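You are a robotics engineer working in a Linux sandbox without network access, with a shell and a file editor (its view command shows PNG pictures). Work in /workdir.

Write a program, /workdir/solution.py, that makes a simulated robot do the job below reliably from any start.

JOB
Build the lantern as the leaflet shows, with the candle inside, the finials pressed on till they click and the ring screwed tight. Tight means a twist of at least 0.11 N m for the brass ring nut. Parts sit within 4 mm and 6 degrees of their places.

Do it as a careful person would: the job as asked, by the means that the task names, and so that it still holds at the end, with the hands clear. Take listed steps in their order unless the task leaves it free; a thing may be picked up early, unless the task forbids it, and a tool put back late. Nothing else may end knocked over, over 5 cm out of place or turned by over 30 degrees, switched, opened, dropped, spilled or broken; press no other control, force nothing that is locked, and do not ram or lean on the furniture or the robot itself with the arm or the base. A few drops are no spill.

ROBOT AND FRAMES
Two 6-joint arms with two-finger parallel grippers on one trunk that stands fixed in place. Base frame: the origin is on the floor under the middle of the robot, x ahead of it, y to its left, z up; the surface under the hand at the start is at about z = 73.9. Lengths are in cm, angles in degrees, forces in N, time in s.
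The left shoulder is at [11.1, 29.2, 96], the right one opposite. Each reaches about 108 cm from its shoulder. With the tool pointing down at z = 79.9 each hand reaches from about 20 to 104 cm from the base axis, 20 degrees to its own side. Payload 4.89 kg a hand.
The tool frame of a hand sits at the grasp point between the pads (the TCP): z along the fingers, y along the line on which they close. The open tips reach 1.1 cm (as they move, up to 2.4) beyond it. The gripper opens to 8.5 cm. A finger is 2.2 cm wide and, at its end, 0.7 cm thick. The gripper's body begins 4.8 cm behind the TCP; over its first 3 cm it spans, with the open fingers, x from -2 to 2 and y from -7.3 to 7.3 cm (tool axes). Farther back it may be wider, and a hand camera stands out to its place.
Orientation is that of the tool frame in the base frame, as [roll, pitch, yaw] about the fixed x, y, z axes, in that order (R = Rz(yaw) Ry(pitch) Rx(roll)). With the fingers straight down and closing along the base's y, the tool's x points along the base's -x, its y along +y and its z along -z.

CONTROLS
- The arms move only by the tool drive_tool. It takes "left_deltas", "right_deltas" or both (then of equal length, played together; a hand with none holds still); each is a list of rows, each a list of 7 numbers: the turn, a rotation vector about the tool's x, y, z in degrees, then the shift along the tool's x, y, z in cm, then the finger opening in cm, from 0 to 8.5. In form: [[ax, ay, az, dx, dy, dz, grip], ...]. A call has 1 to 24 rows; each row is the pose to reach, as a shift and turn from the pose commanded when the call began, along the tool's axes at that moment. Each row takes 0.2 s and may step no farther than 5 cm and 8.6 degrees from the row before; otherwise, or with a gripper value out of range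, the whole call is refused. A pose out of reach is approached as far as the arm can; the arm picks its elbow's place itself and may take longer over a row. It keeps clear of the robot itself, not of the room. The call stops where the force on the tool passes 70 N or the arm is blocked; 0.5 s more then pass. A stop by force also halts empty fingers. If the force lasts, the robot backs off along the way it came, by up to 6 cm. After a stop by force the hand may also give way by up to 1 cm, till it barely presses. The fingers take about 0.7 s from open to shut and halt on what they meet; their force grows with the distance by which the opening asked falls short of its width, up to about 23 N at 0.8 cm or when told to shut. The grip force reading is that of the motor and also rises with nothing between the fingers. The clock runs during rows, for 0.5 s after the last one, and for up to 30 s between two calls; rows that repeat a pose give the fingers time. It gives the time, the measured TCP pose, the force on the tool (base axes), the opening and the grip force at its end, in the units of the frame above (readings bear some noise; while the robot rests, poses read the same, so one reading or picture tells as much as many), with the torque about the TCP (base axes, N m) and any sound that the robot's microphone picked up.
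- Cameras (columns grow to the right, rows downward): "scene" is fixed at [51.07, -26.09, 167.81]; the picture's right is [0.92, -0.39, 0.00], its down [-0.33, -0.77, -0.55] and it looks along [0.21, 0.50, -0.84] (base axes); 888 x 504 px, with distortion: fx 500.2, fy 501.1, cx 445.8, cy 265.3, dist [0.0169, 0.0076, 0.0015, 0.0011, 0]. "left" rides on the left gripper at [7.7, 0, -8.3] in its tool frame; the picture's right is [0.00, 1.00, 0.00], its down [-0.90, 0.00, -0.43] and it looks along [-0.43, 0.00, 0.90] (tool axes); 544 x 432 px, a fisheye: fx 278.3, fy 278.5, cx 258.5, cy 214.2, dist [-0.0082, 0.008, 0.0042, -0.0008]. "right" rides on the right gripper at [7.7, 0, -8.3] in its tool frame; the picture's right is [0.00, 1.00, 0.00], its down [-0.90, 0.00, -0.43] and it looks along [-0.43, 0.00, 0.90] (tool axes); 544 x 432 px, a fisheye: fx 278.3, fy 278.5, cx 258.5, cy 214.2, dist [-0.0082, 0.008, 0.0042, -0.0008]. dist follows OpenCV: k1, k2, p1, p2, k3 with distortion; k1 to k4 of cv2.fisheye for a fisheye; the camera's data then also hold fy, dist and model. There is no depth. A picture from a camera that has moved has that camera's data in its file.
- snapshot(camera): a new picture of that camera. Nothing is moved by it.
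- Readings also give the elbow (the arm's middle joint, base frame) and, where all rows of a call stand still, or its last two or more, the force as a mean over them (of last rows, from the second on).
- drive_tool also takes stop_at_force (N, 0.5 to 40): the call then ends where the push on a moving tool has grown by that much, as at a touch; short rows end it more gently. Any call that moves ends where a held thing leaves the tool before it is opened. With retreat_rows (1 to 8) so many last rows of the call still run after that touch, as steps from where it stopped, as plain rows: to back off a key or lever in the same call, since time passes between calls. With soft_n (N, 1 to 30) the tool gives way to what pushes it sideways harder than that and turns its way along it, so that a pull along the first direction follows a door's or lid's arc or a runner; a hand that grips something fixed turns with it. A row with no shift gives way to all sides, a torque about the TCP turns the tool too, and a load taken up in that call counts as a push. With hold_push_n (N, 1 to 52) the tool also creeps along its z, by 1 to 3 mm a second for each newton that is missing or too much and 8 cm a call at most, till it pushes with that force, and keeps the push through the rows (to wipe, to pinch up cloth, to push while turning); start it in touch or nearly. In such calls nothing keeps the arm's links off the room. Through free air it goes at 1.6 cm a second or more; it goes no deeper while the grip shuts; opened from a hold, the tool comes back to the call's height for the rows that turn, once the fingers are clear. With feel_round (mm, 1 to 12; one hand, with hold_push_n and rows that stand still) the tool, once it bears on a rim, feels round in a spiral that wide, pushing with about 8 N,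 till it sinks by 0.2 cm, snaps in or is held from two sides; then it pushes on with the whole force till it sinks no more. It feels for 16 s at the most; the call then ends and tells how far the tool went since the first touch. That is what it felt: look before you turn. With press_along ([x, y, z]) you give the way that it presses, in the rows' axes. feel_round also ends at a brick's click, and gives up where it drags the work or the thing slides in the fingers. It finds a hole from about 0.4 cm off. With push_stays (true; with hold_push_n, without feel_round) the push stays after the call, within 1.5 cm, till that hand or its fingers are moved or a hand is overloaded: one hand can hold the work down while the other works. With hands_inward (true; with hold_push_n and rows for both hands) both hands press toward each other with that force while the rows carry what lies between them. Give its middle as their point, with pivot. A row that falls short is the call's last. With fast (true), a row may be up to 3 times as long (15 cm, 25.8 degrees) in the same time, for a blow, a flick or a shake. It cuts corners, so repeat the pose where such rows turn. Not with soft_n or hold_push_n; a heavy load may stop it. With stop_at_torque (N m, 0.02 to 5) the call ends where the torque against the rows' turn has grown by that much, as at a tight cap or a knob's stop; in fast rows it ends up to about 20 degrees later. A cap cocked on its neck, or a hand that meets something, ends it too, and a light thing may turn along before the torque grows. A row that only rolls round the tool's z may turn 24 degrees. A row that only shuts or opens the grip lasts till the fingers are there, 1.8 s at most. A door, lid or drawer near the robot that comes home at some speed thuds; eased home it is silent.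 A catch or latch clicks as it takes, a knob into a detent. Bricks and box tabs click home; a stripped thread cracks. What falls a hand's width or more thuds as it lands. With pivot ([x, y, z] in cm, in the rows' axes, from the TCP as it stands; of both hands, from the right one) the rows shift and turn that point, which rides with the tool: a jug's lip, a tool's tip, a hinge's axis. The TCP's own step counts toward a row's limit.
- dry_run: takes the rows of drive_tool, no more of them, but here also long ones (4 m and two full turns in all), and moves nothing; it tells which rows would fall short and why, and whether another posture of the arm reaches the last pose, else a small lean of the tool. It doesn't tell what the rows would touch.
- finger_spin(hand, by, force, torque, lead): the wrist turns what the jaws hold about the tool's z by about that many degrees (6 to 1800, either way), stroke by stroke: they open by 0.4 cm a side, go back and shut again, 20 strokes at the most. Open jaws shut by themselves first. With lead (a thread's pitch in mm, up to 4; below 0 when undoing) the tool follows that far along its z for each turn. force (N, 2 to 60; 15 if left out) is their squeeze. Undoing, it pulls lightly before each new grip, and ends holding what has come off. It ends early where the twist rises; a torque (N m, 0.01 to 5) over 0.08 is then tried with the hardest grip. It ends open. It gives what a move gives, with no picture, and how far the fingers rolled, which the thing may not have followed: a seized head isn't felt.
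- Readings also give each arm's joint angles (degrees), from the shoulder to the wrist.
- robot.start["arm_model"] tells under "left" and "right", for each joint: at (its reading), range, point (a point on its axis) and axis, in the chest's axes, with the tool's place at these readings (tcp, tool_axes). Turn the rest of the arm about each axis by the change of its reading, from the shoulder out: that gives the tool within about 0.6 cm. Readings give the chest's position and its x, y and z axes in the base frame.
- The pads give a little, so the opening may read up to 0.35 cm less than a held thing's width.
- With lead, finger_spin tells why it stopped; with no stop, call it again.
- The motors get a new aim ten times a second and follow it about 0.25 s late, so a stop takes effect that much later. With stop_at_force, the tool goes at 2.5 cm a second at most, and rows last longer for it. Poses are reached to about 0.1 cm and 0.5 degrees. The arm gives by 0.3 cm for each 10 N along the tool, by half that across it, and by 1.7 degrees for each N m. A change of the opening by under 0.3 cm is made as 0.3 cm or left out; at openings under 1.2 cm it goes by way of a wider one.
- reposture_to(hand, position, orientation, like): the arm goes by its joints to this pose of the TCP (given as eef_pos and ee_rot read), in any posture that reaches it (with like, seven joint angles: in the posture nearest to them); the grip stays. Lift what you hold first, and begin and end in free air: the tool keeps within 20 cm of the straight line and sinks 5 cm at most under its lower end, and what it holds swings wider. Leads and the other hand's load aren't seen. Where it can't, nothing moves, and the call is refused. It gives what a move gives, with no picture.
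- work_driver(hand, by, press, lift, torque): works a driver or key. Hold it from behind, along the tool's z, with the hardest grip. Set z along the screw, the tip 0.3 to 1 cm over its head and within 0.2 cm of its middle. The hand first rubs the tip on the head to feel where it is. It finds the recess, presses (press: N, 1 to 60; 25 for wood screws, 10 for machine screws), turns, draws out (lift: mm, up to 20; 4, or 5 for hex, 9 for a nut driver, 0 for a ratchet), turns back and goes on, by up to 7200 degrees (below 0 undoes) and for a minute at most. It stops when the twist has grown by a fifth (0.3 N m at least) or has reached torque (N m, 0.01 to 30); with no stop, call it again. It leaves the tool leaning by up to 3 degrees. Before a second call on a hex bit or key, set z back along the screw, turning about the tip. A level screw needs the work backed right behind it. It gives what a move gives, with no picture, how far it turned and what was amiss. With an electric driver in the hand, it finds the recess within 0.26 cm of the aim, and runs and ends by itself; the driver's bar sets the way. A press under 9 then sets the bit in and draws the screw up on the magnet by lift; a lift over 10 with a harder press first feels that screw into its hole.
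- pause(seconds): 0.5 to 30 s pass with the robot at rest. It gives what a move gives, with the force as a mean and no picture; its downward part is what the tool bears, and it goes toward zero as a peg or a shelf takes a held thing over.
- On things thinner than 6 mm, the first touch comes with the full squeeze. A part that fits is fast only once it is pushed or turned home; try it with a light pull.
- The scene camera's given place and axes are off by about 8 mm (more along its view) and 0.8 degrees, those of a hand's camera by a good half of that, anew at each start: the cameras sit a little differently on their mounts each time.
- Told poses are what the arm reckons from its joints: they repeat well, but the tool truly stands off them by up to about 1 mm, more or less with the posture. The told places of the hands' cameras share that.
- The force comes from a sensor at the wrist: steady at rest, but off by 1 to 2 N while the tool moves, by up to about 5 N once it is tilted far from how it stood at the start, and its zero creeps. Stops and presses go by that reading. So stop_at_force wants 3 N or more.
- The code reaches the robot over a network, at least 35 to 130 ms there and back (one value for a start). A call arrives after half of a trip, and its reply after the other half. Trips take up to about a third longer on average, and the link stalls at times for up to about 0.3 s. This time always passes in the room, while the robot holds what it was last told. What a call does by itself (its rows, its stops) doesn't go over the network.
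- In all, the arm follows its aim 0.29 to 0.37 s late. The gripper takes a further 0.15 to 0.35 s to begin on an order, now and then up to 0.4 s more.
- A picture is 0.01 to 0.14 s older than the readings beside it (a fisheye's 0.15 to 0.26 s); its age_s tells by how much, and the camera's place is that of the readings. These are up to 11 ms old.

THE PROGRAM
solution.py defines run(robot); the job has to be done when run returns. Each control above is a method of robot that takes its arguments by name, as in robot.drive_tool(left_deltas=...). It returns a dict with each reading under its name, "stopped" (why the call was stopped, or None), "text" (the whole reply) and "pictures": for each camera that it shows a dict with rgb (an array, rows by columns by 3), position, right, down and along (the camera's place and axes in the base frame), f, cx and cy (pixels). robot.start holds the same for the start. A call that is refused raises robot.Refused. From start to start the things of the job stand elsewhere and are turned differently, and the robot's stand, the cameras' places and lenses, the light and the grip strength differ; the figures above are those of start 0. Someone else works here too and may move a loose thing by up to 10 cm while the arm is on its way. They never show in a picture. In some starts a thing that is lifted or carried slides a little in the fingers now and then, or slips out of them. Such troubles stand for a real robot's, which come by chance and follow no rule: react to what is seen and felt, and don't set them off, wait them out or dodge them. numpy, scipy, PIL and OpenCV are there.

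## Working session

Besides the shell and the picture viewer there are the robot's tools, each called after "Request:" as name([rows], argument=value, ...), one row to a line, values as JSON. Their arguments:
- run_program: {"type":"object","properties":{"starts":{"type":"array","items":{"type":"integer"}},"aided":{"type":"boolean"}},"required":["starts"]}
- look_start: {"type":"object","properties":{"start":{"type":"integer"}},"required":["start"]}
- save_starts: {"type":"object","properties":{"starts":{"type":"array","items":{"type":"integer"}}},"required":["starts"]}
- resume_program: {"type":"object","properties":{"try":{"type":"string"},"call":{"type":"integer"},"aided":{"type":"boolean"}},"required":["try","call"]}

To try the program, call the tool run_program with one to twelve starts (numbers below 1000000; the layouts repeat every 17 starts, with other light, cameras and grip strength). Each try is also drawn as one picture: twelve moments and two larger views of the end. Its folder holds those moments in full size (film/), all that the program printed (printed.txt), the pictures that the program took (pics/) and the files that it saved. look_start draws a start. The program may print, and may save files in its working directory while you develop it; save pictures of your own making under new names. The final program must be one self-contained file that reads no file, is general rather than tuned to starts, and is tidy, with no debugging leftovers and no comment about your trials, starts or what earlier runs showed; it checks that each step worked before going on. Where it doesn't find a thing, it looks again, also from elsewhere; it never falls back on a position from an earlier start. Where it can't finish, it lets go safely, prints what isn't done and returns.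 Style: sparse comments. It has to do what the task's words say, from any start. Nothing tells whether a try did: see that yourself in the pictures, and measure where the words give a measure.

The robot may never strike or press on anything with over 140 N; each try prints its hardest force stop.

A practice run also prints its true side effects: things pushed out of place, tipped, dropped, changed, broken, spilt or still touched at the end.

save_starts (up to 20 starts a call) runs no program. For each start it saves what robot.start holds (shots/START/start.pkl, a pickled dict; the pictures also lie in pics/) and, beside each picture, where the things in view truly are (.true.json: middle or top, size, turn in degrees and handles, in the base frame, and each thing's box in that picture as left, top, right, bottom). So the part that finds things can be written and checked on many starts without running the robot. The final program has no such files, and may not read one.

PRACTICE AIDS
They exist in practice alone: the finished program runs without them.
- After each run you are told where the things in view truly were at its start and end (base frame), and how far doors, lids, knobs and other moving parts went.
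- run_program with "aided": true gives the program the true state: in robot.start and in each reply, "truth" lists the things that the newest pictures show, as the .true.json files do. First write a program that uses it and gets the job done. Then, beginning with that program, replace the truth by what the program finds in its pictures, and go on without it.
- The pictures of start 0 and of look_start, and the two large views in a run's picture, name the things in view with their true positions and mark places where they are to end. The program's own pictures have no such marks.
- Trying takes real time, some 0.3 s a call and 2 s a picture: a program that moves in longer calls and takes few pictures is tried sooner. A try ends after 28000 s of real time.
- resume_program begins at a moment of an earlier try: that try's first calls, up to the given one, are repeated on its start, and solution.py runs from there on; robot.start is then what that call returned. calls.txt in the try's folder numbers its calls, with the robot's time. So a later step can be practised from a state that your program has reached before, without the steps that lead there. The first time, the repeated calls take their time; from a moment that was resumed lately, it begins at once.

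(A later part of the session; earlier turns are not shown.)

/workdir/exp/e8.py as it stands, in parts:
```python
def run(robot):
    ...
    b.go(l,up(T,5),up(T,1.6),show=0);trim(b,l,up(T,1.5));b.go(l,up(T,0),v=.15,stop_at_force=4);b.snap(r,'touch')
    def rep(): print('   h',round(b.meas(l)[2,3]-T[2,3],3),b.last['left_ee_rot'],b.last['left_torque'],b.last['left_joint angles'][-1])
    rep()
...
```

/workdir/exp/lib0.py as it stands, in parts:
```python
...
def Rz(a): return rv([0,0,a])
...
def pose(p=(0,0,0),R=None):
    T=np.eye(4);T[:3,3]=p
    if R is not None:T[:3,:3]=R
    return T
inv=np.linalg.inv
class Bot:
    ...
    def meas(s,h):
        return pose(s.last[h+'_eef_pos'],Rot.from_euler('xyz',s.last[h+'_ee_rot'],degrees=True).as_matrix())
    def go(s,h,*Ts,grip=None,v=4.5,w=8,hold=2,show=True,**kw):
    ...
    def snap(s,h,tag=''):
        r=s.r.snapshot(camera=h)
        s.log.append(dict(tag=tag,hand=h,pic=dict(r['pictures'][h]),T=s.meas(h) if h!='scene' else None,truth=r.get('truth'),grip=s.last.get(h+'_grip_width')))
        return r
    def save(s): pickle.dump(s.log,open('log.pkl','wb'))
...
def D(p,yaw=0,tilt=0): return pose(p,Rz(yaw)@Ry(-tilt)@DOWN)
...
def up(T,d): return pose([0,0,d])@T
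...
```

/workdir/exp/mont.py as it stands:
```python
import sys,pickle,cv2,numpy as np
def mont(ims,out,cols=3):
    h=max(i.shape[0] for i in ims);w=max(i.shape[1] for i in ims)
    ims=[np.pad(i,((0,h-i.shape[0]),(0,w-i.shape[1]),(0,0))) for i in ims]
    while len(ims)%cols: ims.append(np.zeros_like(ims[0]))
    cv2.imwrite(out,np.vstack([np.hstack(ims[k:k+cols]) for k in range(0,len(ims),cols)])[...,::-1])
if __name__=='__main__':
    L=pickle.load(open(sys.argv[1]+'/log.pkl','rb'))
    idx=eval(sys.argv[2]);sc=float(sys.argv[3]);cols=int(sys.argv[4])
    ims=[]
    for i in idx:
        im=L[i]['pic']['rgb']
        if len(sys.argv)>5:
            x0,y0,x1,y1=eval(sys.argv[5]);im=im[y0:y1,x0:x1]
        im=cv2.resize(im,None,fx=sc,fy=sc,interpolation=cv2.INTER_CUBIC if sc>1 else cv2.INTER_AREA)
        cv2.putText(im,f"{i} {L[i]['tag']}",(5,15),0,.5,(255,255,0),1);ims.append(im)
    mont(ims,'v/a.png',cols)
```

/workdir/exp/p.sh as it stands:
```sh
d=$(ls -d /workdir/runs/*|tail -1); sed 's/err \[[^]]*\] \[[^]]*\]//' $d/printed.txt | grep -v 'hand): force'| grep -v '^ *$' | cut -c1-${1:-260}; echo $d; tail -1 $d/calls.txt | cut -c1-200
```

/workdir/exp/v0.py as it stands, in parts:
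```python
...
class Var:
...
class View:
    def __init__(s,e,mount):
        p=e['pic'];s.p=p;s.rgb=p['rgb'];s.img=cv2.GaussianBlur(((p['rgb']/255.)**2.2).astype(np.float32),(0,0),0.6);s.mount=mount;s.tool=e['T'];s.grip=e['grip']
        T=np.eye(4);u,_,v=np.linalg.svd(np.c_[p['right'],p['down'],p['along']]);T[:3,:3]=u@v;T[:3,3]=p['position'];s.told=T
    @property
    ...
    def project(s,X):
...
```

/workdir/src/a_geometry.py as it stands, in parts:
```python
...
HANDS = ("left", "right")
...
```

Request:
resume_program(try="014_start8", call=126, aided=true)

```text
start 8: the program ran to its end; ended at 329 s after 42 calls; force stops 0; side effects: none; picture: runs/015_start8/film.png
truly, at the start (base frame, cm): lantern base middle [76.7, 6.0, 75.7], turned -67.0 degrees; grooved post middle [90.9, 38.8, 82.2], turned -96.0 degrees; lantern panel middle [87.5, -17.3, 80.6], turned -11.0 degrees; grooved post middle [90.3, 33.3, 82.2], turned 84.0 degrees; lantern panel middle [86.6, -21.8, 80.6], turned -11.0 degrees; grooved post middle [89.7, 27.7, 82.2], turned -6.0 degrees; lantern panel middle [85.7, -26.3, 80.6], turned -11.0 degrees; grooved post middle [89.2, 22.1, 82.2], turned 174.0 degrees; lantern panel middle [84.9, -30.8, 80.6], turned -11.0 degrees; battery candle middle [63.7, 21.6, 77.3], turned 60.0 degrees; top frame middle [73.6, -12.9, 75.0], turned 88.0 degrees; lantern roof middle [72.6, -34.7, 77.6], turned 69.0 degrees; pointed finial middle [64.1, 30.2, 75.4], turned 162.0 degrees; pointed finial middle [76.1, 29.3, 75.4], turned 16.0 degrees; pointed finial middle [76.7, 38.2, 75.4], turned 45.0 degrees; pointed finial middle [91.1, 6.2, 75.4], turned -62.0 degrees
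truly, at the end (base frame, cm): lantern base middle [76.7, 6.0, 75.7], turned -67.0 degrees; grooved post middle [70.9, 8.4, 82.8], turned -66.0 degrees; lantern panel middle [78.5, 2.1, 82.4], turned 23.0 degrees; grooved post middle [82.5, 3.7, 82.8], turned 113.0 degrees; lantern panel middle [75.1, 10.1, 82.4], turned 22.0 degrees; grooved post middle [74.3, 0.3, 82.8], turned 23.0 degrees; lantern panel middle [85.7, -26.3, 80.6], turned -11.0 degrees; grooved post middle [79.1, 11.8, 82.8], turned -158.0 degrees; lantern panel middle [72.6, 4.4, 82.4], turned 113.0 degrees; battery candle middle [76.6, 6.0, 78.3], turned 60.0 degrees; top frame middle [76.8, 6.0, 88.6], turned 113.0 degrees; lantern roof middle [76.8, 6.0, 91.4], turned 114.0 degrees; pointed finial middle [64.1, 30.2, 75.4], turned 162.0 degrees; pointed finial middle [76.1, 29.3, 75.4], turned 16.0 degrees; pointed finial middle [76.7, 38.2, 75.4], turned 45.0 degrees; pointed finial middle [91.1, 6.2, 75.4], turned -62.0 degrees
```

```bash
cd /workdir && sh exp/p.sh 300; python3 -c "
import pickle,glob;print(len(pickle.load(open(sorted(glob.glob('runs/*'))[-1]+'/log.pkl','rb'))))"
```

```text
t 263.2 left [68.89 35.09 77.1 ]  F [0.3, 0.3, 1.7] g 3.32 38.9 
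STOPPED stopped in row 9 (left hand): the arm was blocked (forearm on something outside); the commanded pose is now the measured one
t 267.4 left [68.65 38.07 80.43]  F [-0.1, -0.2, -1.1] g 3.32 39.0 [('the left forearm leant on something, up to 48 N', ''), ('stops so far', 1)]
STOPPED stopped in row 2 (left hand): the arm was blocked (forearm on something outside); the commanded pose is now the measured one
STOPPED stopped in row 4 (left hand): the arm was blocked (forearm on something outside); the commanded pose is now the measured one
t 269.5 left [68.81 36.73 80.73]  F [-0.4, -0.1, -1.2] g 3.32 38.7 [('the left forearm leant on something, up to 77 N', ''), ('hardest press of base, trunk or arm so far', '76 N'), ('stops so far', 3)]
left 3.1261099767440186
STOPPED stopped in row 2 (left hand): the arm was blocked; the commanded pose is now the measured one
t 281.0 left [68.8  39.59 78.89]  F [-0.5, 0.6, 0.3] g 0.0 30.1 [('hardest press of base, trunk or arm so far', '76 N'), ('stops so far', 4)]
t 283.3 left [ 68.78  39.73 102.95]  F [0.0, 0.5, -0.1] g 0.0 31.1 [('hardest press of base, trunk or arm so far', '76 N'), ('stops so far', 4)]
t 291.0 left [76.78  6.04 97.93]  F [-0.3, 0.1, -0.3] g 0.0 30.9 [('hardest press of base, trunk or arm so far', '76 N'), ('stops so far', 4)]
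   h -0.01 [-180.0, -0.1, -99.7] [-0.02, -0.04, 0.02] 97.5
t 294.4 left [76.74  6.04 96.82]  F [-2.2, 0.2, 5.8] g 0.0 28.4 [('hardest press of base, trunk or arm so far', '76 N'), ('stops so far', 4)]
   h -1.12 [179.6, 0.3, 80.0] [-0.02, -0.15, 0.02] -82.8
t 305.0 left [76.8   6.05 96.53]  F [-0.2, 0.2, -0.3] g 0.56 36.7 [('hardest press of base, trunk or arm so far', '76 N'), ('stops so far', 4)]
STOPPED stopped in row 3 (left hand): the torque grew by the amount asked; the commanded pose is now the measured one
t 306.2 left [76.78  6.04 96.49]  F [0.1, 0.5, -0.5] g 0.56 36.7 [('hardest press of base, trunk or arm so far', '76 N'), ('stops so far', 4)]
   h -1.45 [179.9, 0.2, -120.6] [-0.08, 0.03, -0.01] 76.7
t 307.9 left [76.74  6.04 96.47]  F [-1.8, -0.3, 14.8] g 0.56 36.7 [('hardest press of base, trunk or arm so far', '76 N'), ('stops so far', 4)]
   h -1.47 [-179.8, 0.1, -124.5] [-0.1, -0.02, 0.02] 72.8
t 309.8 left [76.74  6.04 96.44]  F [-2.4, -1.2, 14.6] g 0.56 36.1 [('hardest press of base, trunk or arm so far', '76 N'), ('stops so far', 4)]
   h -1.5 [-179.6, 0.1, -128.3] [0.04, -0.08, 0.02] 68.9
t 311.7 left [76.73  6.02 96.42]  F [-1.2, 0.4, 15.2] g 0.56 35.9 [('hardest press of base, trunk or arm so far', '76 N'), ('stops so far', 4)]
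   h -1.52 [-179.7, 0.3, -132.4] [0.05, 0.07, 0.0] 64.8
t 313.6 left [76.75  6.02 96.4 ]  F [-1.9, -0.6, 15.0] g 0.56 37.2 [('hardest press of base, trunk or arm so far', '76 N'), ('stops so far', 4)]
   h -1.54 [-179.9, 0.3, -136.5] [-0.07, 0.0, -0.01] 60.8
t 315.5 left [76.76  6.   96.37]  F [-1.1, 1.0, 14.7] g 0.53 37.5 [('hardest press of base, trunk or arm so far', '76 N'), ('stops so far', 4)]
   h -1.57 [-179.9, 0.3, -140.4] [-0.03, 0.04, 0.0] 56.8
t 317.4 left [76.76  6.   96.35]  F [-1.5, 0.9, 14.8] g 0.56 36.8 [('hardest press of base, trunk or arm so far', '76 N'), ('stops so far', 4)]
   h -1.59 [-179.7, 0.3, -144.4] [-0.01, 0.01, 0.03] 52.9
t 319.0 left [76.78  6.02 96.31]  F [-2.2, 1.2, 15.1] g 0.56 36.6 [('hardest press of base, trunk or arm so far', '76 N'), ('stops so far', 4)]
   h -1.63 [-180.0, 0.0, -148.2] [-0.09, -0.03, 0.03] 49.0
t 320.7 left [76.78  6.02 96.28]  F [-1.6, 0.6, 14.5] g 0.56 36.6 [('hardest press of base, trunk or arm so far', '76 N'), ('stops so far', 4)]
   h -1.66 [-179.9, 0.0, -152.4] [0.05, -0.01, 0.03] 44.8
t 322.6 left [76.79  6.02 96.26]  F [-1.8, 0.6, 16.0] g 0.56 36.5 [('hardest press of base, trunk or arm so far', '76 N'), ('stops so far', 4)]
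   h -1.68 [-180.0, 0.2, -156.3] [0.04, 0.02, 0.01] 40.9
t 324.5 left [76.78  6.01 96.24]  F [-1.6, 0.7, 16.1] g 0.56 36.6 [('hardest press of base, trunk or arm so far', '76 N'), ('stops so far', 4)]
   h -1.7 [-179.9, 0.2, -160.3] [0.03, 0.04, -0.01] 36.9
t 327.1 left [76.78  6.02 96.21]  F [-0.5, -0.3, -0.5] g 5.03 0.0 [('hardest press of base, trunk or arm so far', '76 N'), ('stops so far', 4)]
   h -1.73 [180.0, 0.2, -160.3] [0.03, -0.07, 0.0] 36.9
t 328.6 left [ 76.8    6.02 103.38]  F [-0.2, -0.3, -0.5] g 5.03 0.0 [('hardest press of base, trunk or arm so far', '76 N'), ('stops so far', 4)]
/workdir/runs/015_start8
168 328.6 s drive_tool
6
```

View /workdir/runs/015_start8/film.png

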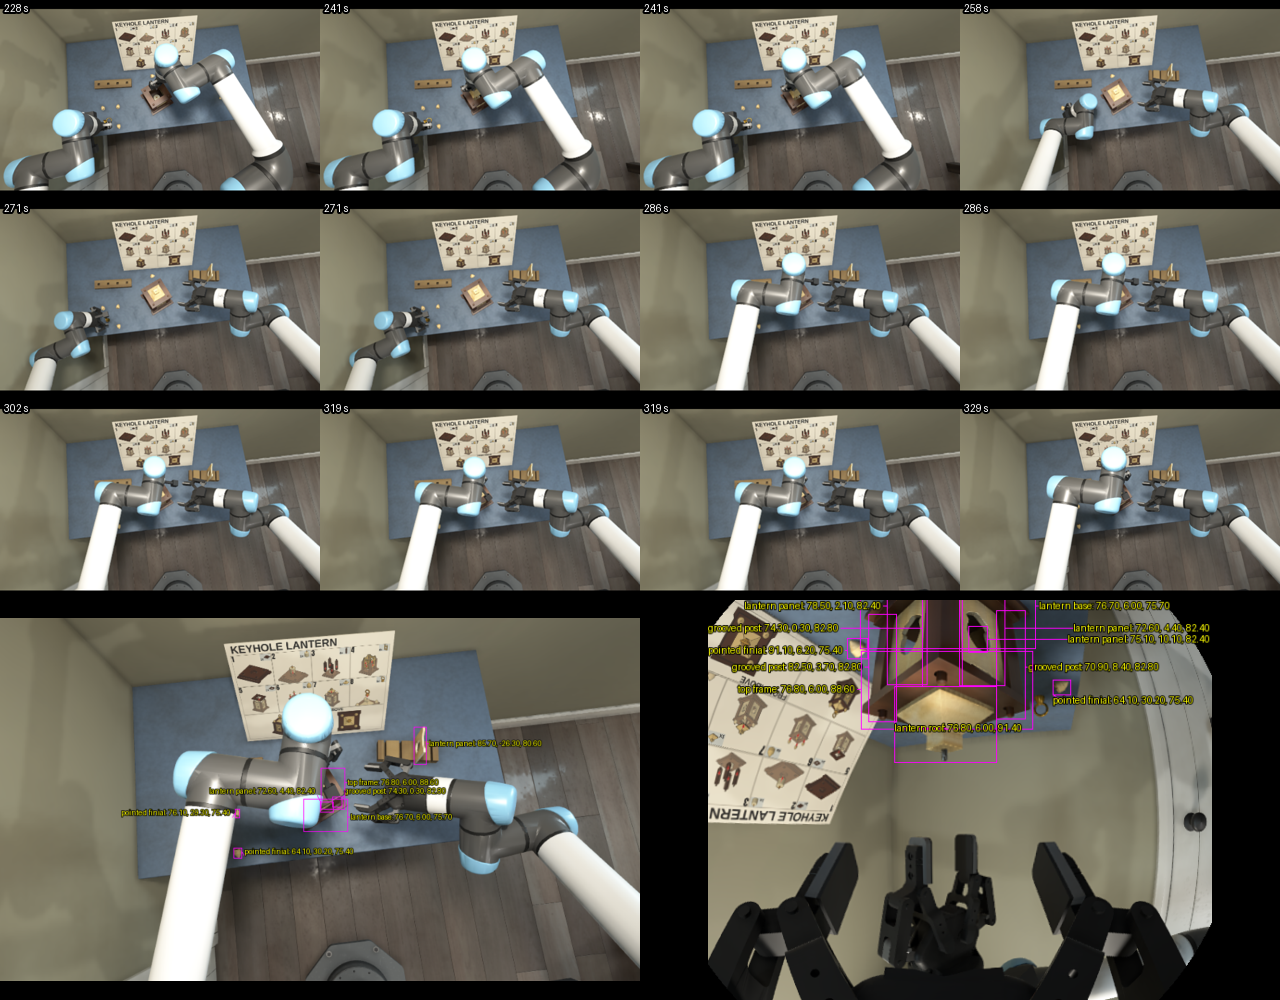

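```bash
cd /workdir && cat > exp/e9.py <<'E'
def run(robot):
    t0=time.time()
    b=Bot(robot);l,r='left','right'
    t=[x for x in robot.start['truth'] if x['name']=='lantern base']
    if t: c=t[0]['centre'];yaw=t[0]['yaw'];z=c[2]-1.2
    else: return
    B=pose([c[0],c[1],z],Rz((yaw+45)%90-45))
    G=B@D([0,-3.96,1.2+2.25])
    b.go(r,up(G,22),up(G,3),grip=6,show=0);b.go(r,G,v=1,stop_at_force=5);b.go(r,G,grip=0);b.go(r,up(G,4),v=1);b.snap(r,'held')
    T=pose([-9,2,0])@B@pose(R=Rz(40))@inv(B)@G
    b.go(r,up(T,4),v=2);b.snap(r,'held');b.go(r,up(T,-.3),v=.4,stop_at_force=5);b.go(r,b.cmd[r],grip=6);b.go(r,up(T,10))
    b.save();print('real',t0,time.time());print(' '*3000)
E
cat exp/lib0.py exp/e9.py > solution.py
```

```text
(no output)
```

Request:
run_program(starts=[8,25,42], aided=true)

```text
start 8: the program ran to its end; ended at 18 s after 10 calls; force stops 0; side effects: none; picture: runs/016_start8/film.png
truly, at the start (base frame, cm): lantern base middle [76.7, 6.0, 75.7], turned -67.0 degrees; grooved post middle [90.9, 38.8, 82.2], turned -96.0 degrees; lantern panel middle [87.5, -17.3, 80.6], turned -11.0 degrees; grooved post middle [90.3, 33.3, 82.2], turned 84.0 degrees; lantern panel middle [86.6, -21.8, 80.6], turned -11.0 degrees; grooved post middle [89.7, 27.7, 82.2], turned -6.0 degrees; lantern panel middle [85.7, -26.3, 80.6], turned -11.0 degrees; grooved post middle [89.2, 22.1, 82.2], turned 174.0 degrees; lantern panel middle [84.9, -30.8, 80.6], turned -11.0 degrees; battery candle middle [63.7, 21.6, 77.3], turned 60.0 degrees; top frame middle [73.6, -12.9, 75.0], turned 88.0 degrees; lantern roof middle [72.6, -34.7, 77.6], turned 69.0 degrees; pointed finial middle [64.1, 30.2, 75.4], turned 162.0 degrees;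 pointed finial middle [76.1, 29.3, 75.4], turned 16.0 degrees; pointed finial middle [76.7, 38.2, 75.4], turned 45.0 degrees; pointed finial middle [91.1, 6.2, 75.4], turned -62.0 degrees
truly, at the end (base frame, cm): lantern base middle [67.6, 8.1, 75.7], turned -27.0 degrees; grooved post middle [90.9, 38.8, 82.2], turned -96.0 degrees; lantern panel middle [87.5, -17.3, 80.6], turned -11.0 degrees; grooved post middle [90.3, 33.3, 82.2], turned 84.0 degrees; lantern panel middle [86.6, -21.8, 80.6], turned -11.0 degrees; grooved post middle [89.7, 27.7, 82.2], turned -6.0 degrees; lantern panel middle [85.7, -26.3, 80.6], turned -11.0 degrees; grooved post middle [89.2, 22.1, 82.2], turned 174.0 degrees; lantern panel middle [84.9, -30.8, 80.6], turned -11.0 degrees; battery candle middle [63.7, 21.6, 77.3], turned 60.0 degrees; top frame middle [73.6, -12.9, 75.0], turned 88.0 degrees; lantern roof middle [72.6, -34.7, 77.6], turned 69.0 degrees; pointed finial middle [64.1, 30.2, 75.4], turned 162.0 degrees; pointed finial middle [76.1, 29.3, 75.4], turned 16.0 degrees; pointed finial middle [76.7, 38.2, 75.4], turned 45.0 degrees; pointed finial middle [91.1, 6.2, 75.4], turned -62.0 degrees

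start 25: the program ran to its end; ended at 19 s after 10 calls; force stops 0; side effects: none; picture: runs/016_start25/film.png
truly, at the start (base frame, cm): lantern base middle [76.7, 6.0, 74.9], turned -67.0 degrees; grooved post middle [90.9, 38.8, 81.4], turned -96.0 degrees; lantern panel middle [87.5, -17.3, 79.8], turned -11.0 degrees; grooved post middle [90.3, 33.3, 81.4], turned 84.0 degrees; lantern panel middle [86.6, -21.8, 79.8], turned -11.0 degrees; grooved post middle [89.7, 27.7, 81.4], turned -6.0 degrees; lantern panel middle [85.7, -26.3, 79.8], turned -11.0 degrees; grooved post middle [89.2, 22.1, 81.4], turned 174.0 degrees; lantern panel middle [84.9, -30.8, 79.8], turned -11.0 degrees; battery candle middle [63.7, 21.6, 76.6], turned 60.0 degrees; top frame middle [73.6, -12.9, 74.2], turned 88.0 degrees; lantern roof middle [72.6, -34.7, 76.8], turned 69.0 degrees; pointed finial middle [64.1, 30.2, 74.6], turned 162.0 degrees; pointed finial middle [76.1, 29.3, 74.6], turned 16.0 degrees; pointed finial middle [76.7, 38.2, 74.6], turned 45.0 degrees; pointed finial middle [91.1, 6.2, 74.6], turned -62.0 degrees
truly, at the end (base frame, cm): lantern base middle [67.7, 8.1, 74.9], turned -27.0 degrees; grooved post middle [90.9, 38.8, 81.4], turned -96.0 degrees; lantern panel middle [87.5, -17.3, 79.8], turned -11.0 degrees; grooved post middle [90.3, 33.3, 81.4], turned 84.0 degrees; lantern panel middle [86.6, -21.8, 79.8], turned -11.0 degrees; grooved post middle [89.7, 27.7, 81.4], turned -6.0 degrees; lantern panel middle [85.7, -26.3, 79.8], turned -11.0 degrees; grooved post middle [89.2, 22.1, 81.4], turned 174.0 degrees; lantern panel middle [84.9, -30.8, 79.8], turned -11.0 degrees; battery candle middle [63.7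, 21.6, 76.6], turned 60.0 degrees; top frame middle [73.6, -12.9, 74.2], turned 88.0 degrees; lantern roof middle [72.6, -34.7, 76.8], turned 69.0 degrees; pointed finial middle [64.1, 30.2, 74.6], turned 162.0 degrees; pointed finial middle [76.1, 29.3, 74.6], turned 16.0 degrees; pointed finial middle [76.7, 38.2, 74.6], turned 45.0 degrees; pointed finial middle [91.1, 6.2, 74.6], turned -62.0 degrees

start 42: the program ran to its end; ended at 19 s after 10 calls; force stops 0; side effects: none; picture: runs/016_start42/film.png
truly, at the start (base frame, cm): lantern base middle [76.7, 6.0, 75.9], turned -67.0 degrees; grooved post middle [90.9, 38.8, 82.4], turned -96.0 degrees; lantern panel middle [87.5, -17.3, 80.8], turned -11.0 degrees; grooved post middle [90.3, 33.3, 82.4], turned 84.0 degrees; lantern panel middle [86.6, -21.8, 80.8], turned -11.0 degrees; grooved post middle [89.7, 27.7, 82.4], turned -6.0 degrees; lantern panel middle [85.7, -26.3, 80.8], turned -11.0 degrees; grooved post middle [89.2, 22.1, 82.4], turned 174.0 degrees; lantern panel middle [84.9, -30.8, 80.8], turned -11.0 degrees; battery candle middle [63.7, 21.6, 77.5], turned 60.0 degrees; top frame middle [73.6, -12.9, 75.2], turned 88.0 degrees; lantern roof middle [72.6, -34.7, 77.7], turned 69.0 degrees; pointed finial middle [64.1, 30.2, 75.5], turned 162.0 degrees; pointed finial middle [76.1, 29.3, 75.5], turned 16.0 degrees; pointed finial middle [76.7, 38.2, 75.5], turned 45.0 degrees; pointed finial middle [91.1, 6.2, 75.5], turned -62.0 degrees
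truly, at the end (base frame, cm): lantern base middle [67.7, 8.0, 75.9], turned -27.0 degrees; grooved post middle [90.9, 38.8, 82.4], turned -96.0 degrees; lantern panel middle [87.5, -17.3, 80.8], turned -11.0 degrees; grooved post middle [90.3, 33.3, 82.4], turned 84.0 degrees; lantern panel middle [86.6, -21.8, 80.8], turned -11.0 degrees; grooved post middle [89.7, 27.7, 82.4], turned -6.0 degrees; lantern panel middle [85.7, -26.3, 80.8], turned -11.0 degrees; grooved post middle [89.2, 22.1, 82.4], turned 174.0 degrees; lantern panel middle [84.9, -30.8, 80.8], turned -11.0 degrees; battery candle middle [63.7, 21.6, 77.5], turned 60.0 degrees; top frame middle [73.6, -12.9, 75.2], turned 88.0 degrees; lantern roof middle [72.6, -34.7, 77.7], turned 69.0 degrees; pointed finial middle [64.1, 30.2, 75.5], turned 162.0 degrees; pointed finial middle [76.1, 29.3, 75.5], turned 16.0 degrees; pointed finial middle [76.7, 38.2, 75.5], turned 45.0 degrees; pointed finial middle [91.1, 6.2, 75.5], turned -62.0 degrees
```

```bash
cd /workdir; for d in $(ls -d runs/*|tail -3); do grep -v '^ *$' $d/printed.txt | cut -c1-200; done
```

```text
t 5.8 right [78.23  2.38 77.15] err [-0.02  0.03  0.  ] [-0.17  0.15 -0.2 ] F [-0.5, -0.2, 0.5] g 6.04 0.1 
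t 7.5 right [78.25  2.37 77.16] err [0.   0.02 0.01] [-0.09 -0.04 -0.2 ] F [-2.2, -1.1, 4.5] g 4.44 33.8 
t 9.5 right [78.26  2.37 81.12] err [ 0.01  0.02 -0.03] [-0.35  0.07 -0.2 ] F [-0.1, 0.2, -3.1] g 4.44 33.4 
t 11.7 right [71.25  6.25 81.16] err [0.02 0.05 0.01] [ 0.05  0.09 -0.  ] F [0.0, 0.0, -2.8] g 4.44 33.5 
STOPPED stopped in row 13 (right hand): force; 
t 15.0 right [71.27  6.24 77.16] err [0. 0. 0.] [0. 0. 0.] F [-0.4, -0.2, -1.7] g 4.44 33.9 
t 16.8 right [71.26  6.24 77.16] err [-0.01  0.    0.  ] [0. 0. 0.] F [-0.3, -0.3, 0.6] g 6.0 0.1 
t 18.6 right [71.23  6.22 87.16] err [0.   0.02 0.01] [ 0.05  0.09 -0.  ] F [-0.2, 0.1, -0.7] g 6.0 0.0 
real 1799020452.1059618 1799020462.5769098
t 5.7 right [78.29  2.32 78.12] err [ 0.04 -0.03 -0.03] [-0.13  0.05 -0.1 ] F [1.2, -0.1, -0.3] g 6.05 0.1 
t 8.3 right [78.27  2.33 78.13] err [ 0.02 -0.02 -0.02] [-0.13  0.05 -0.2 ] F [0.5, 0.0, 0.6] g 4.43 25.7 
t 10.2 right [78.26  2.32 82.19] err [ 0.01 -0.03  0.04] [-0.32 -0.02 -0.2 ] F [0.4, -0.2, -3.4] g 4.43 25.2 
t 12.4 right [71.26  6.2  82.2 ] err [ 0.03 -0.    0.05] [ 0.31 -0.05  0.  ] F [0.5, 0.3, -3.1] g 4.43 25.3 
STOPPED stopped in row 13 (right hand): force; 
t 15.6 right [71.22  6.2  78.14] err [0. 0. 0.] [0. 0. 0.] F [0.6, 0.2, -2.1] g 4.43 25.2 
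t 17.3 right [71.22  6.2  78.14] err [0. 0. 0.] [0. 0. 0.] F [0.7, 0.1, 0.1] g 6.01 0.0 
t 19.1 right [71.25  6.23 88.16] err [0.02 0.03 0.01] [ 0.22 -0.   -0.1 ] F [0.9, 0.3, 0.1] g 6.01 0.1 
real 1799020451.7178893 1799020462.22816
t 5.6 right [78.23  2.38 77.96] err [-0.02  0.03  0.01] [ 0.13 -0.05  0.2 ] F [-0.1, -0.6, -0.2] g 6.04 0.1 
t 7.5 right [78.23  2.36 77.99] err [-0.02  0.01  0.04] [ 0.04 -0.09  0.1 ] F [0.1, -0.2, 0.2] g 4.44 39.1 
t 9.3 right [78.22  2.35 81.97] err [-0.03 -0.    0.02] [-0.14 -0.17  0.2 ] F [0.2, 0.1, -2.9] g 4.44 37.7 
t 11.5 right [71.24  6.26 82.  ] err [0.01 0.06 0.05] [-0.13  0.18 -0.  ] F [0.7, 0.3, -2.6] g 4.44 38.0 
STOPPED stopped in row 13 (right hand): force; 
t 14.7 right [71.19  6.28 77.99] err [0. 0. 0.] [0. 0. 0.] F [0.2, 0.3, -1.7] g 4.44 37.9 
t 16.4 right [71.19  6.28 77.99] err [0. 0. 0.] [-0.09  0.05  0.  ] F [0.1, 0.1, 0.0] g 5.97 0.0 
t 18.1 right [71.25  6.16 87.95] err [ 0.02 -0.04  0.  ] [0. 0. 0.] F [0.3, -0.4, 0.0] g 5.97 0.1 
real 1799020451.4280608 1799020461.5676045
```

```bash
cd /workdir && cat > exp/t1.py <<'E'
exec(open('/workdir/exp/v0.py').read())
ims=[]
for s in range(17):
    st=pickle.load(open(f'shots/{s}/start.pkl','rb'))
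    import json,glob
    t=json.load(open(glob.glob(f'shots/{s}/pics/*scene*.true.json')[0])) if glob.glob(f'shots/{s}/pics/*scene*.true.json') else json.load(open(glob.glob(f'shots/{s}/*scene*.true.json')[0]))
    t=t if isinstance(t,list) else t['things']
    z=[x['centre'][2]-x['size'][2]/2 for x in t if x['name'] in('lantern base','top frame','battery candle','lantern roof')][0]
    v=View(dict(pic=st['pictures']['scene'],T=None,grip=0),Var(np.eye(4)))
    X,Y=np.mgrid[150:-10:-.6,110:-110:-.6];P=np.stack([X,Y,0*X+z],-1)
    im=cv2.remap(v.rgb,*v.project(P).astype(np.float32).transpose(2,0,1),cv2.INTER_LINEAR)
    f=lambda p:(int((110-p[1])/.6),int((150-p[0])/.6))
    for x in(0,50,100): cv2.line(im,f((x,110)),f((x,-110)),(255,255,0),1)
    for y in(-50,0,50): cv2.line(im,f((150,y)),f((-10,y)),(255,255,0),1)
    for h in HANDS: cv2.circle(im,f(st[h+'_eef_pos']),4,(255,0,0),-1)
    cv2.putText(im,str(s),(5,20),0,.7,(255,0,255),2);ims.append(im)
    print(s,round(z,2),st['left_eef_pos'],st['right_eef_pos'],st['left_ee_rot'],np.round(st['pictures']['scene']['position']),round(st['pictures']['scene']['f']))
mont(ims,'v/a.png',5)
E
python3 exp/t1.py
```

```text
0 73.9 [45.57, 43.17, 103.95] [56.01, 0.49, 98.72] [-180.0, 0.0, -180.0] [ 51. -26. 168.] 500
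1 73.9 [55.98, 2.77, 104.73] [48.06, -49.09, 99.36] [180.0, 0.0, -180.0] [ 50.  -2. 180.] 702
2 75.0 [67.07, 22.6, 101.86] [49.6, -26.1, 109.18] [180.0, 0.0, -180.0] [ 45.  -9. 189.] 593
3 73.7 [61.44, 47.03, 98.23] [66.1, -21.36, 98.27] [179.9, 0.0, -180.0] [ 51. -19. 184.] 515
4 73.3 [48.69, 38.3, 102.73] [54.48, -13.15, 101.58] [-180.0, 0.0, -180.0] [-13. -73. 208.] 702
5 74.9 [58.21, 37.31, 108.84] [63.28, -13.88, 101.46] [180.0, 0.0, 179.9] [ 21. -56. 106.] 702
6 73.8 [50.44, 45.06, 101.88] [55.96, -3.15, 108.74] [-180.0, 0.1, -179.9] [  25. -131.  178.] 702
7 73.6 [63.9, 42.64, 105.2] [62.67, -13.99, 107.32] [180.0, 0.0, 180.0] [ 56.  16. 181.] 700
8 74.5 [58.67, 34.12, 108.42] [62.33, -18.61, 100.82] [-180.0, 0.0, -180.0] [ 53.   8. 182.] 514
9 73.5 [55.03, 24.44, 102.03] [60.7, -20.92, 108.44] [-179.9, 0.0, 180.0] [ 60.  26. 179.] 522
10 74.2 [54.95, 39.44, 106.8] [68.35, -25.89, 101.69] [-180.0, 0.0, -180.0] [  9. -81. 219.] 702
11 73.4 [53.42, 49.83, 104.79] [55.97, -3.03, 102.35] [-180.0, 0.0, -180.0] [ 71. -56. 147.] 506
12 73.7 [63.68, 44.07, 108.56] [55.03, -10.7, 107.79] [180.0, 0.0, 180.0] [ 61. -42. 146.] 471
13 74.6 [45.01, 55.37, 101.09] [55.99, 2.04, 102.06] [-179.9, 0.0, 180.0] [ 51.  16. 182.] 702
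14 74.6 [58.45, 38.91, 104.43] [60.31, -8.34, 104.67] [-180.0, 0.0, -180.0] [ 46.   3. 183.] 702
15 74.0 [57.83, 34.04, 102.53] [53.82, -15.64, 101.88] [-180.0, -0.1, -180.0] [ 47. -80. 141.] 524
16 74.8 [56.09, 46.9, 103.48] [55.48, -7.98, 103.69] [-180.0, 0.0, -179.9] [ 58. -35. 159.] 495
```

View /workdir/v/a.png

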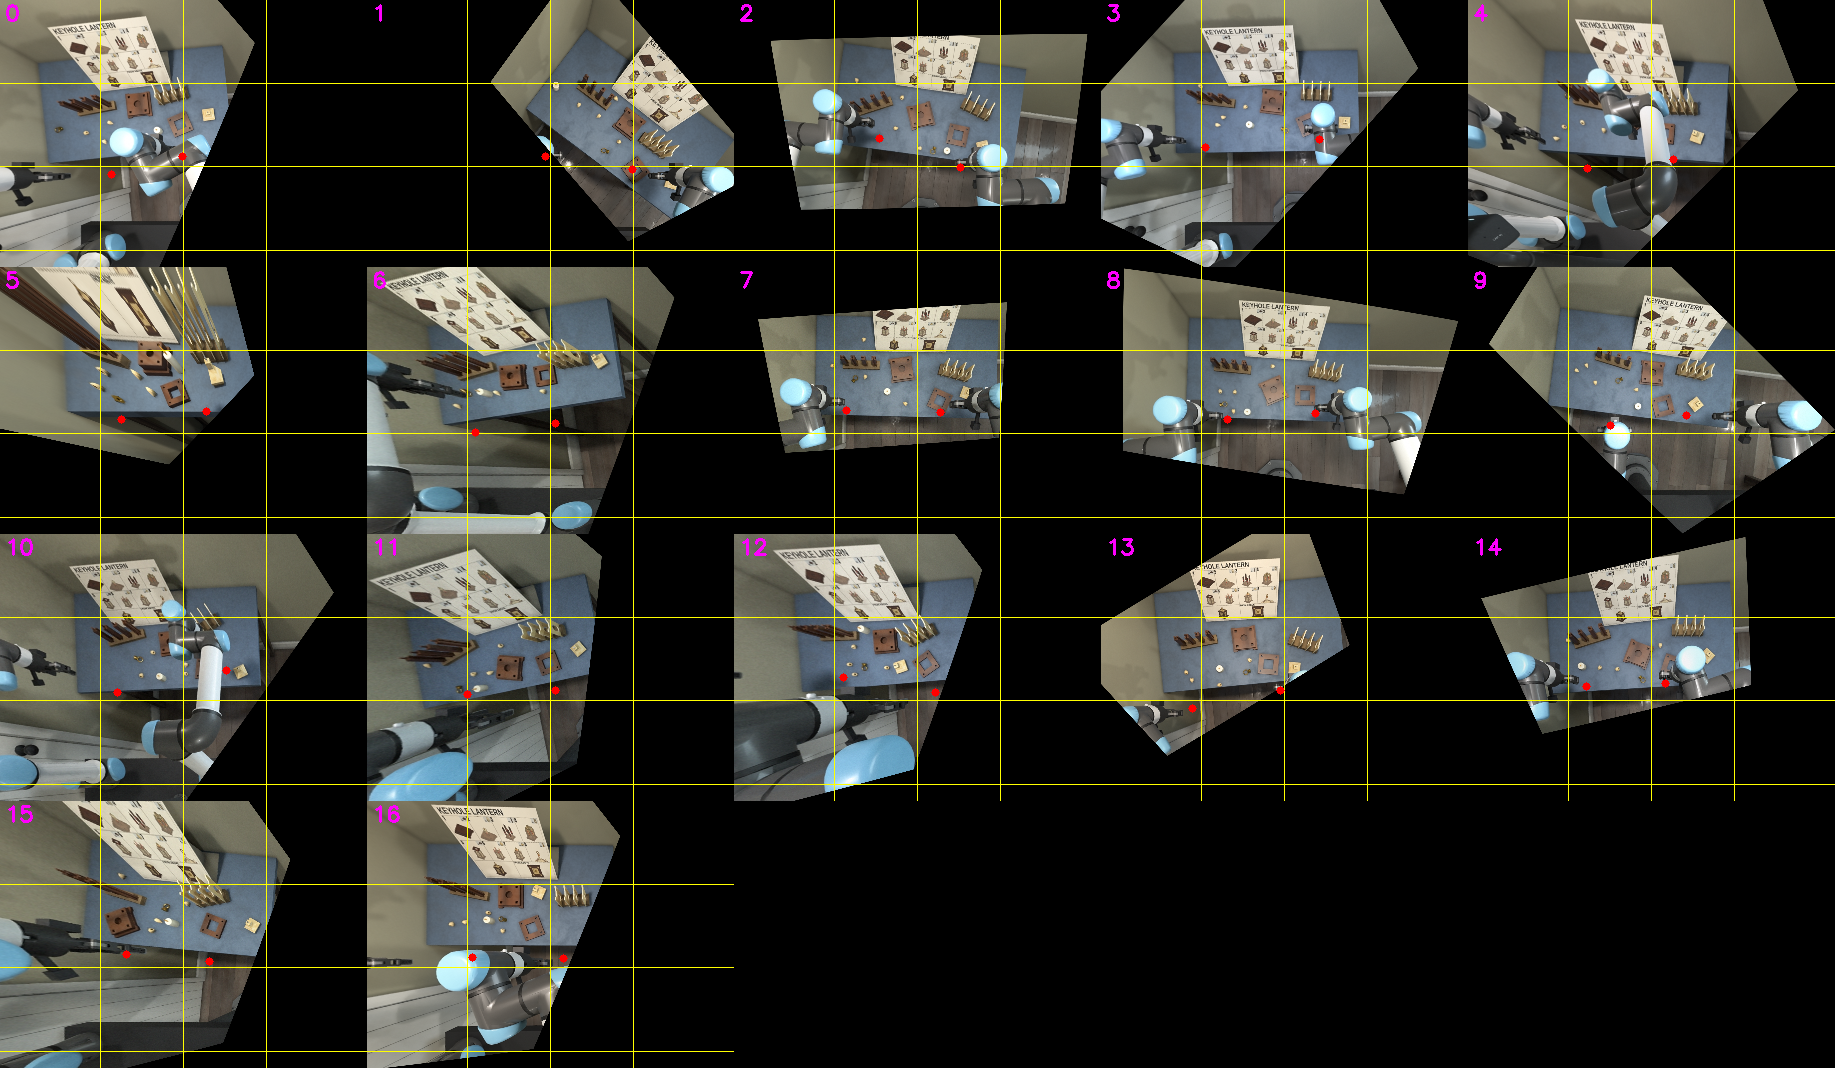

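```bash
cd /workdir && cat > exp/t2.py <<'E'
exec(open('/workdir/exp/v0.py').read())
ims=[]
for s in (8,2,6,1):
    st=pickle.load(open(f'shots/{s}/start.pkl','rb'))
    z={8:74.5,2:75,6:73.8,1:73.9}[s]
    for c in('scene','left','right'):
        v=View(dict(pic=st['pictures'][c],T=None,grip=0),Var(np.eye(4)))
        X,Y=np.mgrid[150:-50:-.5,110:-130:-.5];P=np.stack([X,Y,0*X+z],-1)
        tb=cv2.remap(v.rgb,*v.project(P).astype(np.float32).transpose(2,0,1),cv2.INTER_LINEAR).astype(float)
        m=((tb[...,2]>1.2*tb[...,0]+3)).astype(np.uint8);P[...,2]=z-74
        im=cv2.remap(v.rgb,*v.project(P).astype(np.float32).transpose(2,0,1),cv2.INTER_LINEAR);im=(255*(im/255)**.7).astype(np.uint8)
        cv2.drawContours(im,[c for c in cv2.findContours(m,0,1)[0] if len(c)>100],-1,(0,255,255),1)
        f=lambda p:(int((110-p[1])/.5),int((150-p[0])/.5))
        for x in(0,50,100): cv2.line(im,f((x,110)),f((x,-130)),(255,255,0),1)
        for y in(-50,0,50): cv2.line(im,f((150,y)),f((-50,y)),(255,255,0),1)
        cv2.putText(im,str(s)+c,(5,20),0,.7,(255,0,255),2);ims.append(im)
mont([ims[i*3+j] for j in range(3) for i in range(4)],'v/a.png',4)
E
python3 exp/t2.py
```

```text
(no output)
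```

View /workdir/v/a.png

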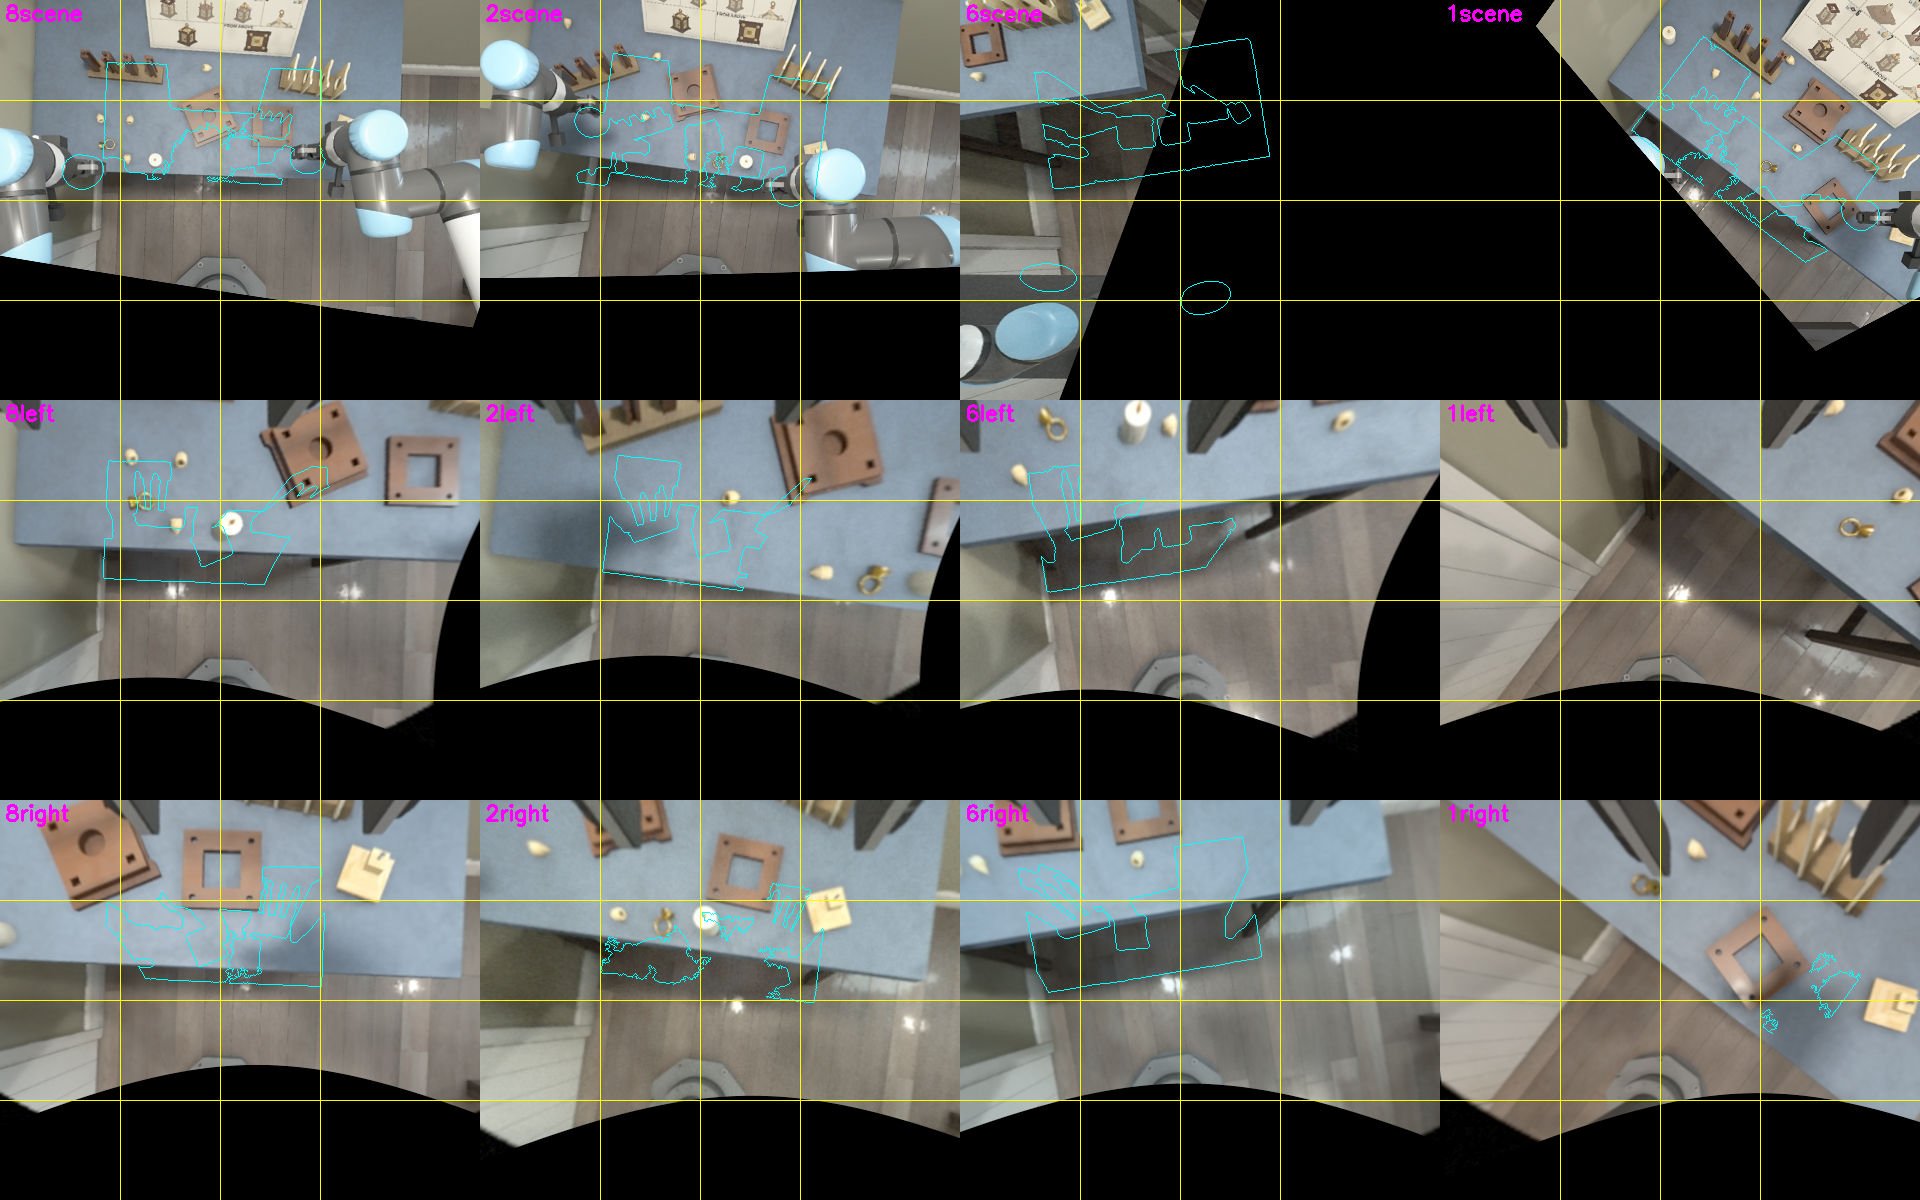

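```bash
cd /workdir && cat > exp/t3.py <<'E'
exec(open('/workdir/exp/v0.py').read())
ims=[];L=[]
for s in range(17):
    st=pickle.load(open(f'shots/{s}/start.pkl','rb'));row=[]
    for c in('scene','left','right'):
        v=View(dict(pic=st['pictures'][c],T=None,grip=0),Var(np.eye(4)))
        b=np.log((v.img[...,2]+.004)/(v.img[...,0]+.004));g=np.log((v.img[...,1]+.004)/(v.img[...,0]+.004))
        m=(b>.12)&(v.img[...,2]>.03);row.append(np.percentile(b[m],[5,50,95]).round(2).tolist()+[round(float(np.median(v.img[...,2][m])),2)]);L.append((np.median(b[m]),s,c,b,v))
    print(s,[[round(x,2) for x in r] for r in row])
L=[l for l in L if l[2]!='scene'];L.sort(key=lambda l:l[0])
for m,s,c,b,v in L[:3]+L[-1:]:
    print(s,c,m);ims.append(v.rgb)
for m,s,c,b,v in L[:3]+L[-1:]:
    ims.append(cv2.applyColorMap(np.clip((b-m+1.2)/1.5*255,0,255).astype(np.uint8),cv2.COLORMAP_JET)[...,::-1])
mont([cv2.resize(i,None,fx=.85,fy=.85,interpolation=cv2.INTER_AREA) for i in ims],'v/a.png',4)
E
python3 exp/t3.py
```

```text
0 [[0.24, 0.57, 1.04, 0.27], [0.21, 0.61, 0.69, 0.27], [0.22, 0.59, 0.7, 0.4]]
1 [[0.39, 0.5, 0.64, 0.2], [0.29, 0.37, 0.42, 0.23], [0.25, 0.38, 0.47, 0.22]]
2 [[0.34, 0.52, 0.87, 0.23], [0.45, 0.57, 0.66, 0.24], [0.29, 0.44, 0.53, 0.31]]
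3 [[0.14, 0.71, 1.04, 0.26], [0.42, 0.5, 0.57, 0.2], [0.24, 0.8, 0.9, 0.35]]
4 [[0.17, 0.57, 1.09, 0.24], [0.34, 0.48, 0.55, 0.33], [0.26, 0.34, 0.45, 0.33]]
5 [[0.27, 0.53, 0.66, 0.24], [0.3, 0.41, 0.47, 0.22], [0.32, 0.61, 0.74, 0.33]]
6 [[0.14, 0.61, 1.19, 0.25], [0.38, 0.54, 0.62, 0.3], [0.16, 0.72, 0.83, 0.34]]
7 [[0.38, 0.51, 0.83, 0.2], [0.43, 0.53, 0.61, 0.26], [0.3, 0.64, 0.74, 0.4]]
8 [[0.31, 0.51, 0.83, 0.22], [0.4, 0.54, 0.6, 0.25], [0.37, 0.51, 0.66, 0.35]]
9 [[0.29, 0.58, 0.71, 0.24], [0.47, 0.65, 0.73, 0.22], [0.31, 0.69, 0.79, 0.3]]
10 [[0.15, 0.63, 1.19, 0.19], [0.23, 0.62, 0.68, 0.19], [0.3, 0.61, 0.76, 0.27]]
11 [[0.16, 0.75, 1.39, 0.18], [0.43, 0.58, 0.64, 0.2], [0.19, 0.74, 0.84, 0.26]]
12 [[0.21, 0.72, 1.4, 0.27], [0.32, 0.43, 0.51, 0.2], [0.39, 0.63, 0.72, 0.25]]
13 [[0.28, 0.4, 0.54, 0.21], [0.24, 0.32, 0.38, 0.23], [0.32, 0.5, 0.59, 0.32]]
14 [[0.31, 0.61, 0.79, 0.22], [0.43, 0.52, 0.59, 0.26], [0.37, 0.51, 0.59, 0.28]]
15 [[0.15, 0.58, 1.2, 0.25], [0.38, 0.57, 0.64, 0.23], [0.42, 0.56, 0.64, 0.3]]
16 [[0.2, 0.46, 0.94, 0.22], [0.36, 0.56, 0.63, 0.24], [0.25, 0.33, 0.44, 0.3]]
13 left 0.31589946
16 right 0.33232504
4 right 0.34347722
3 right 0.8044946
```

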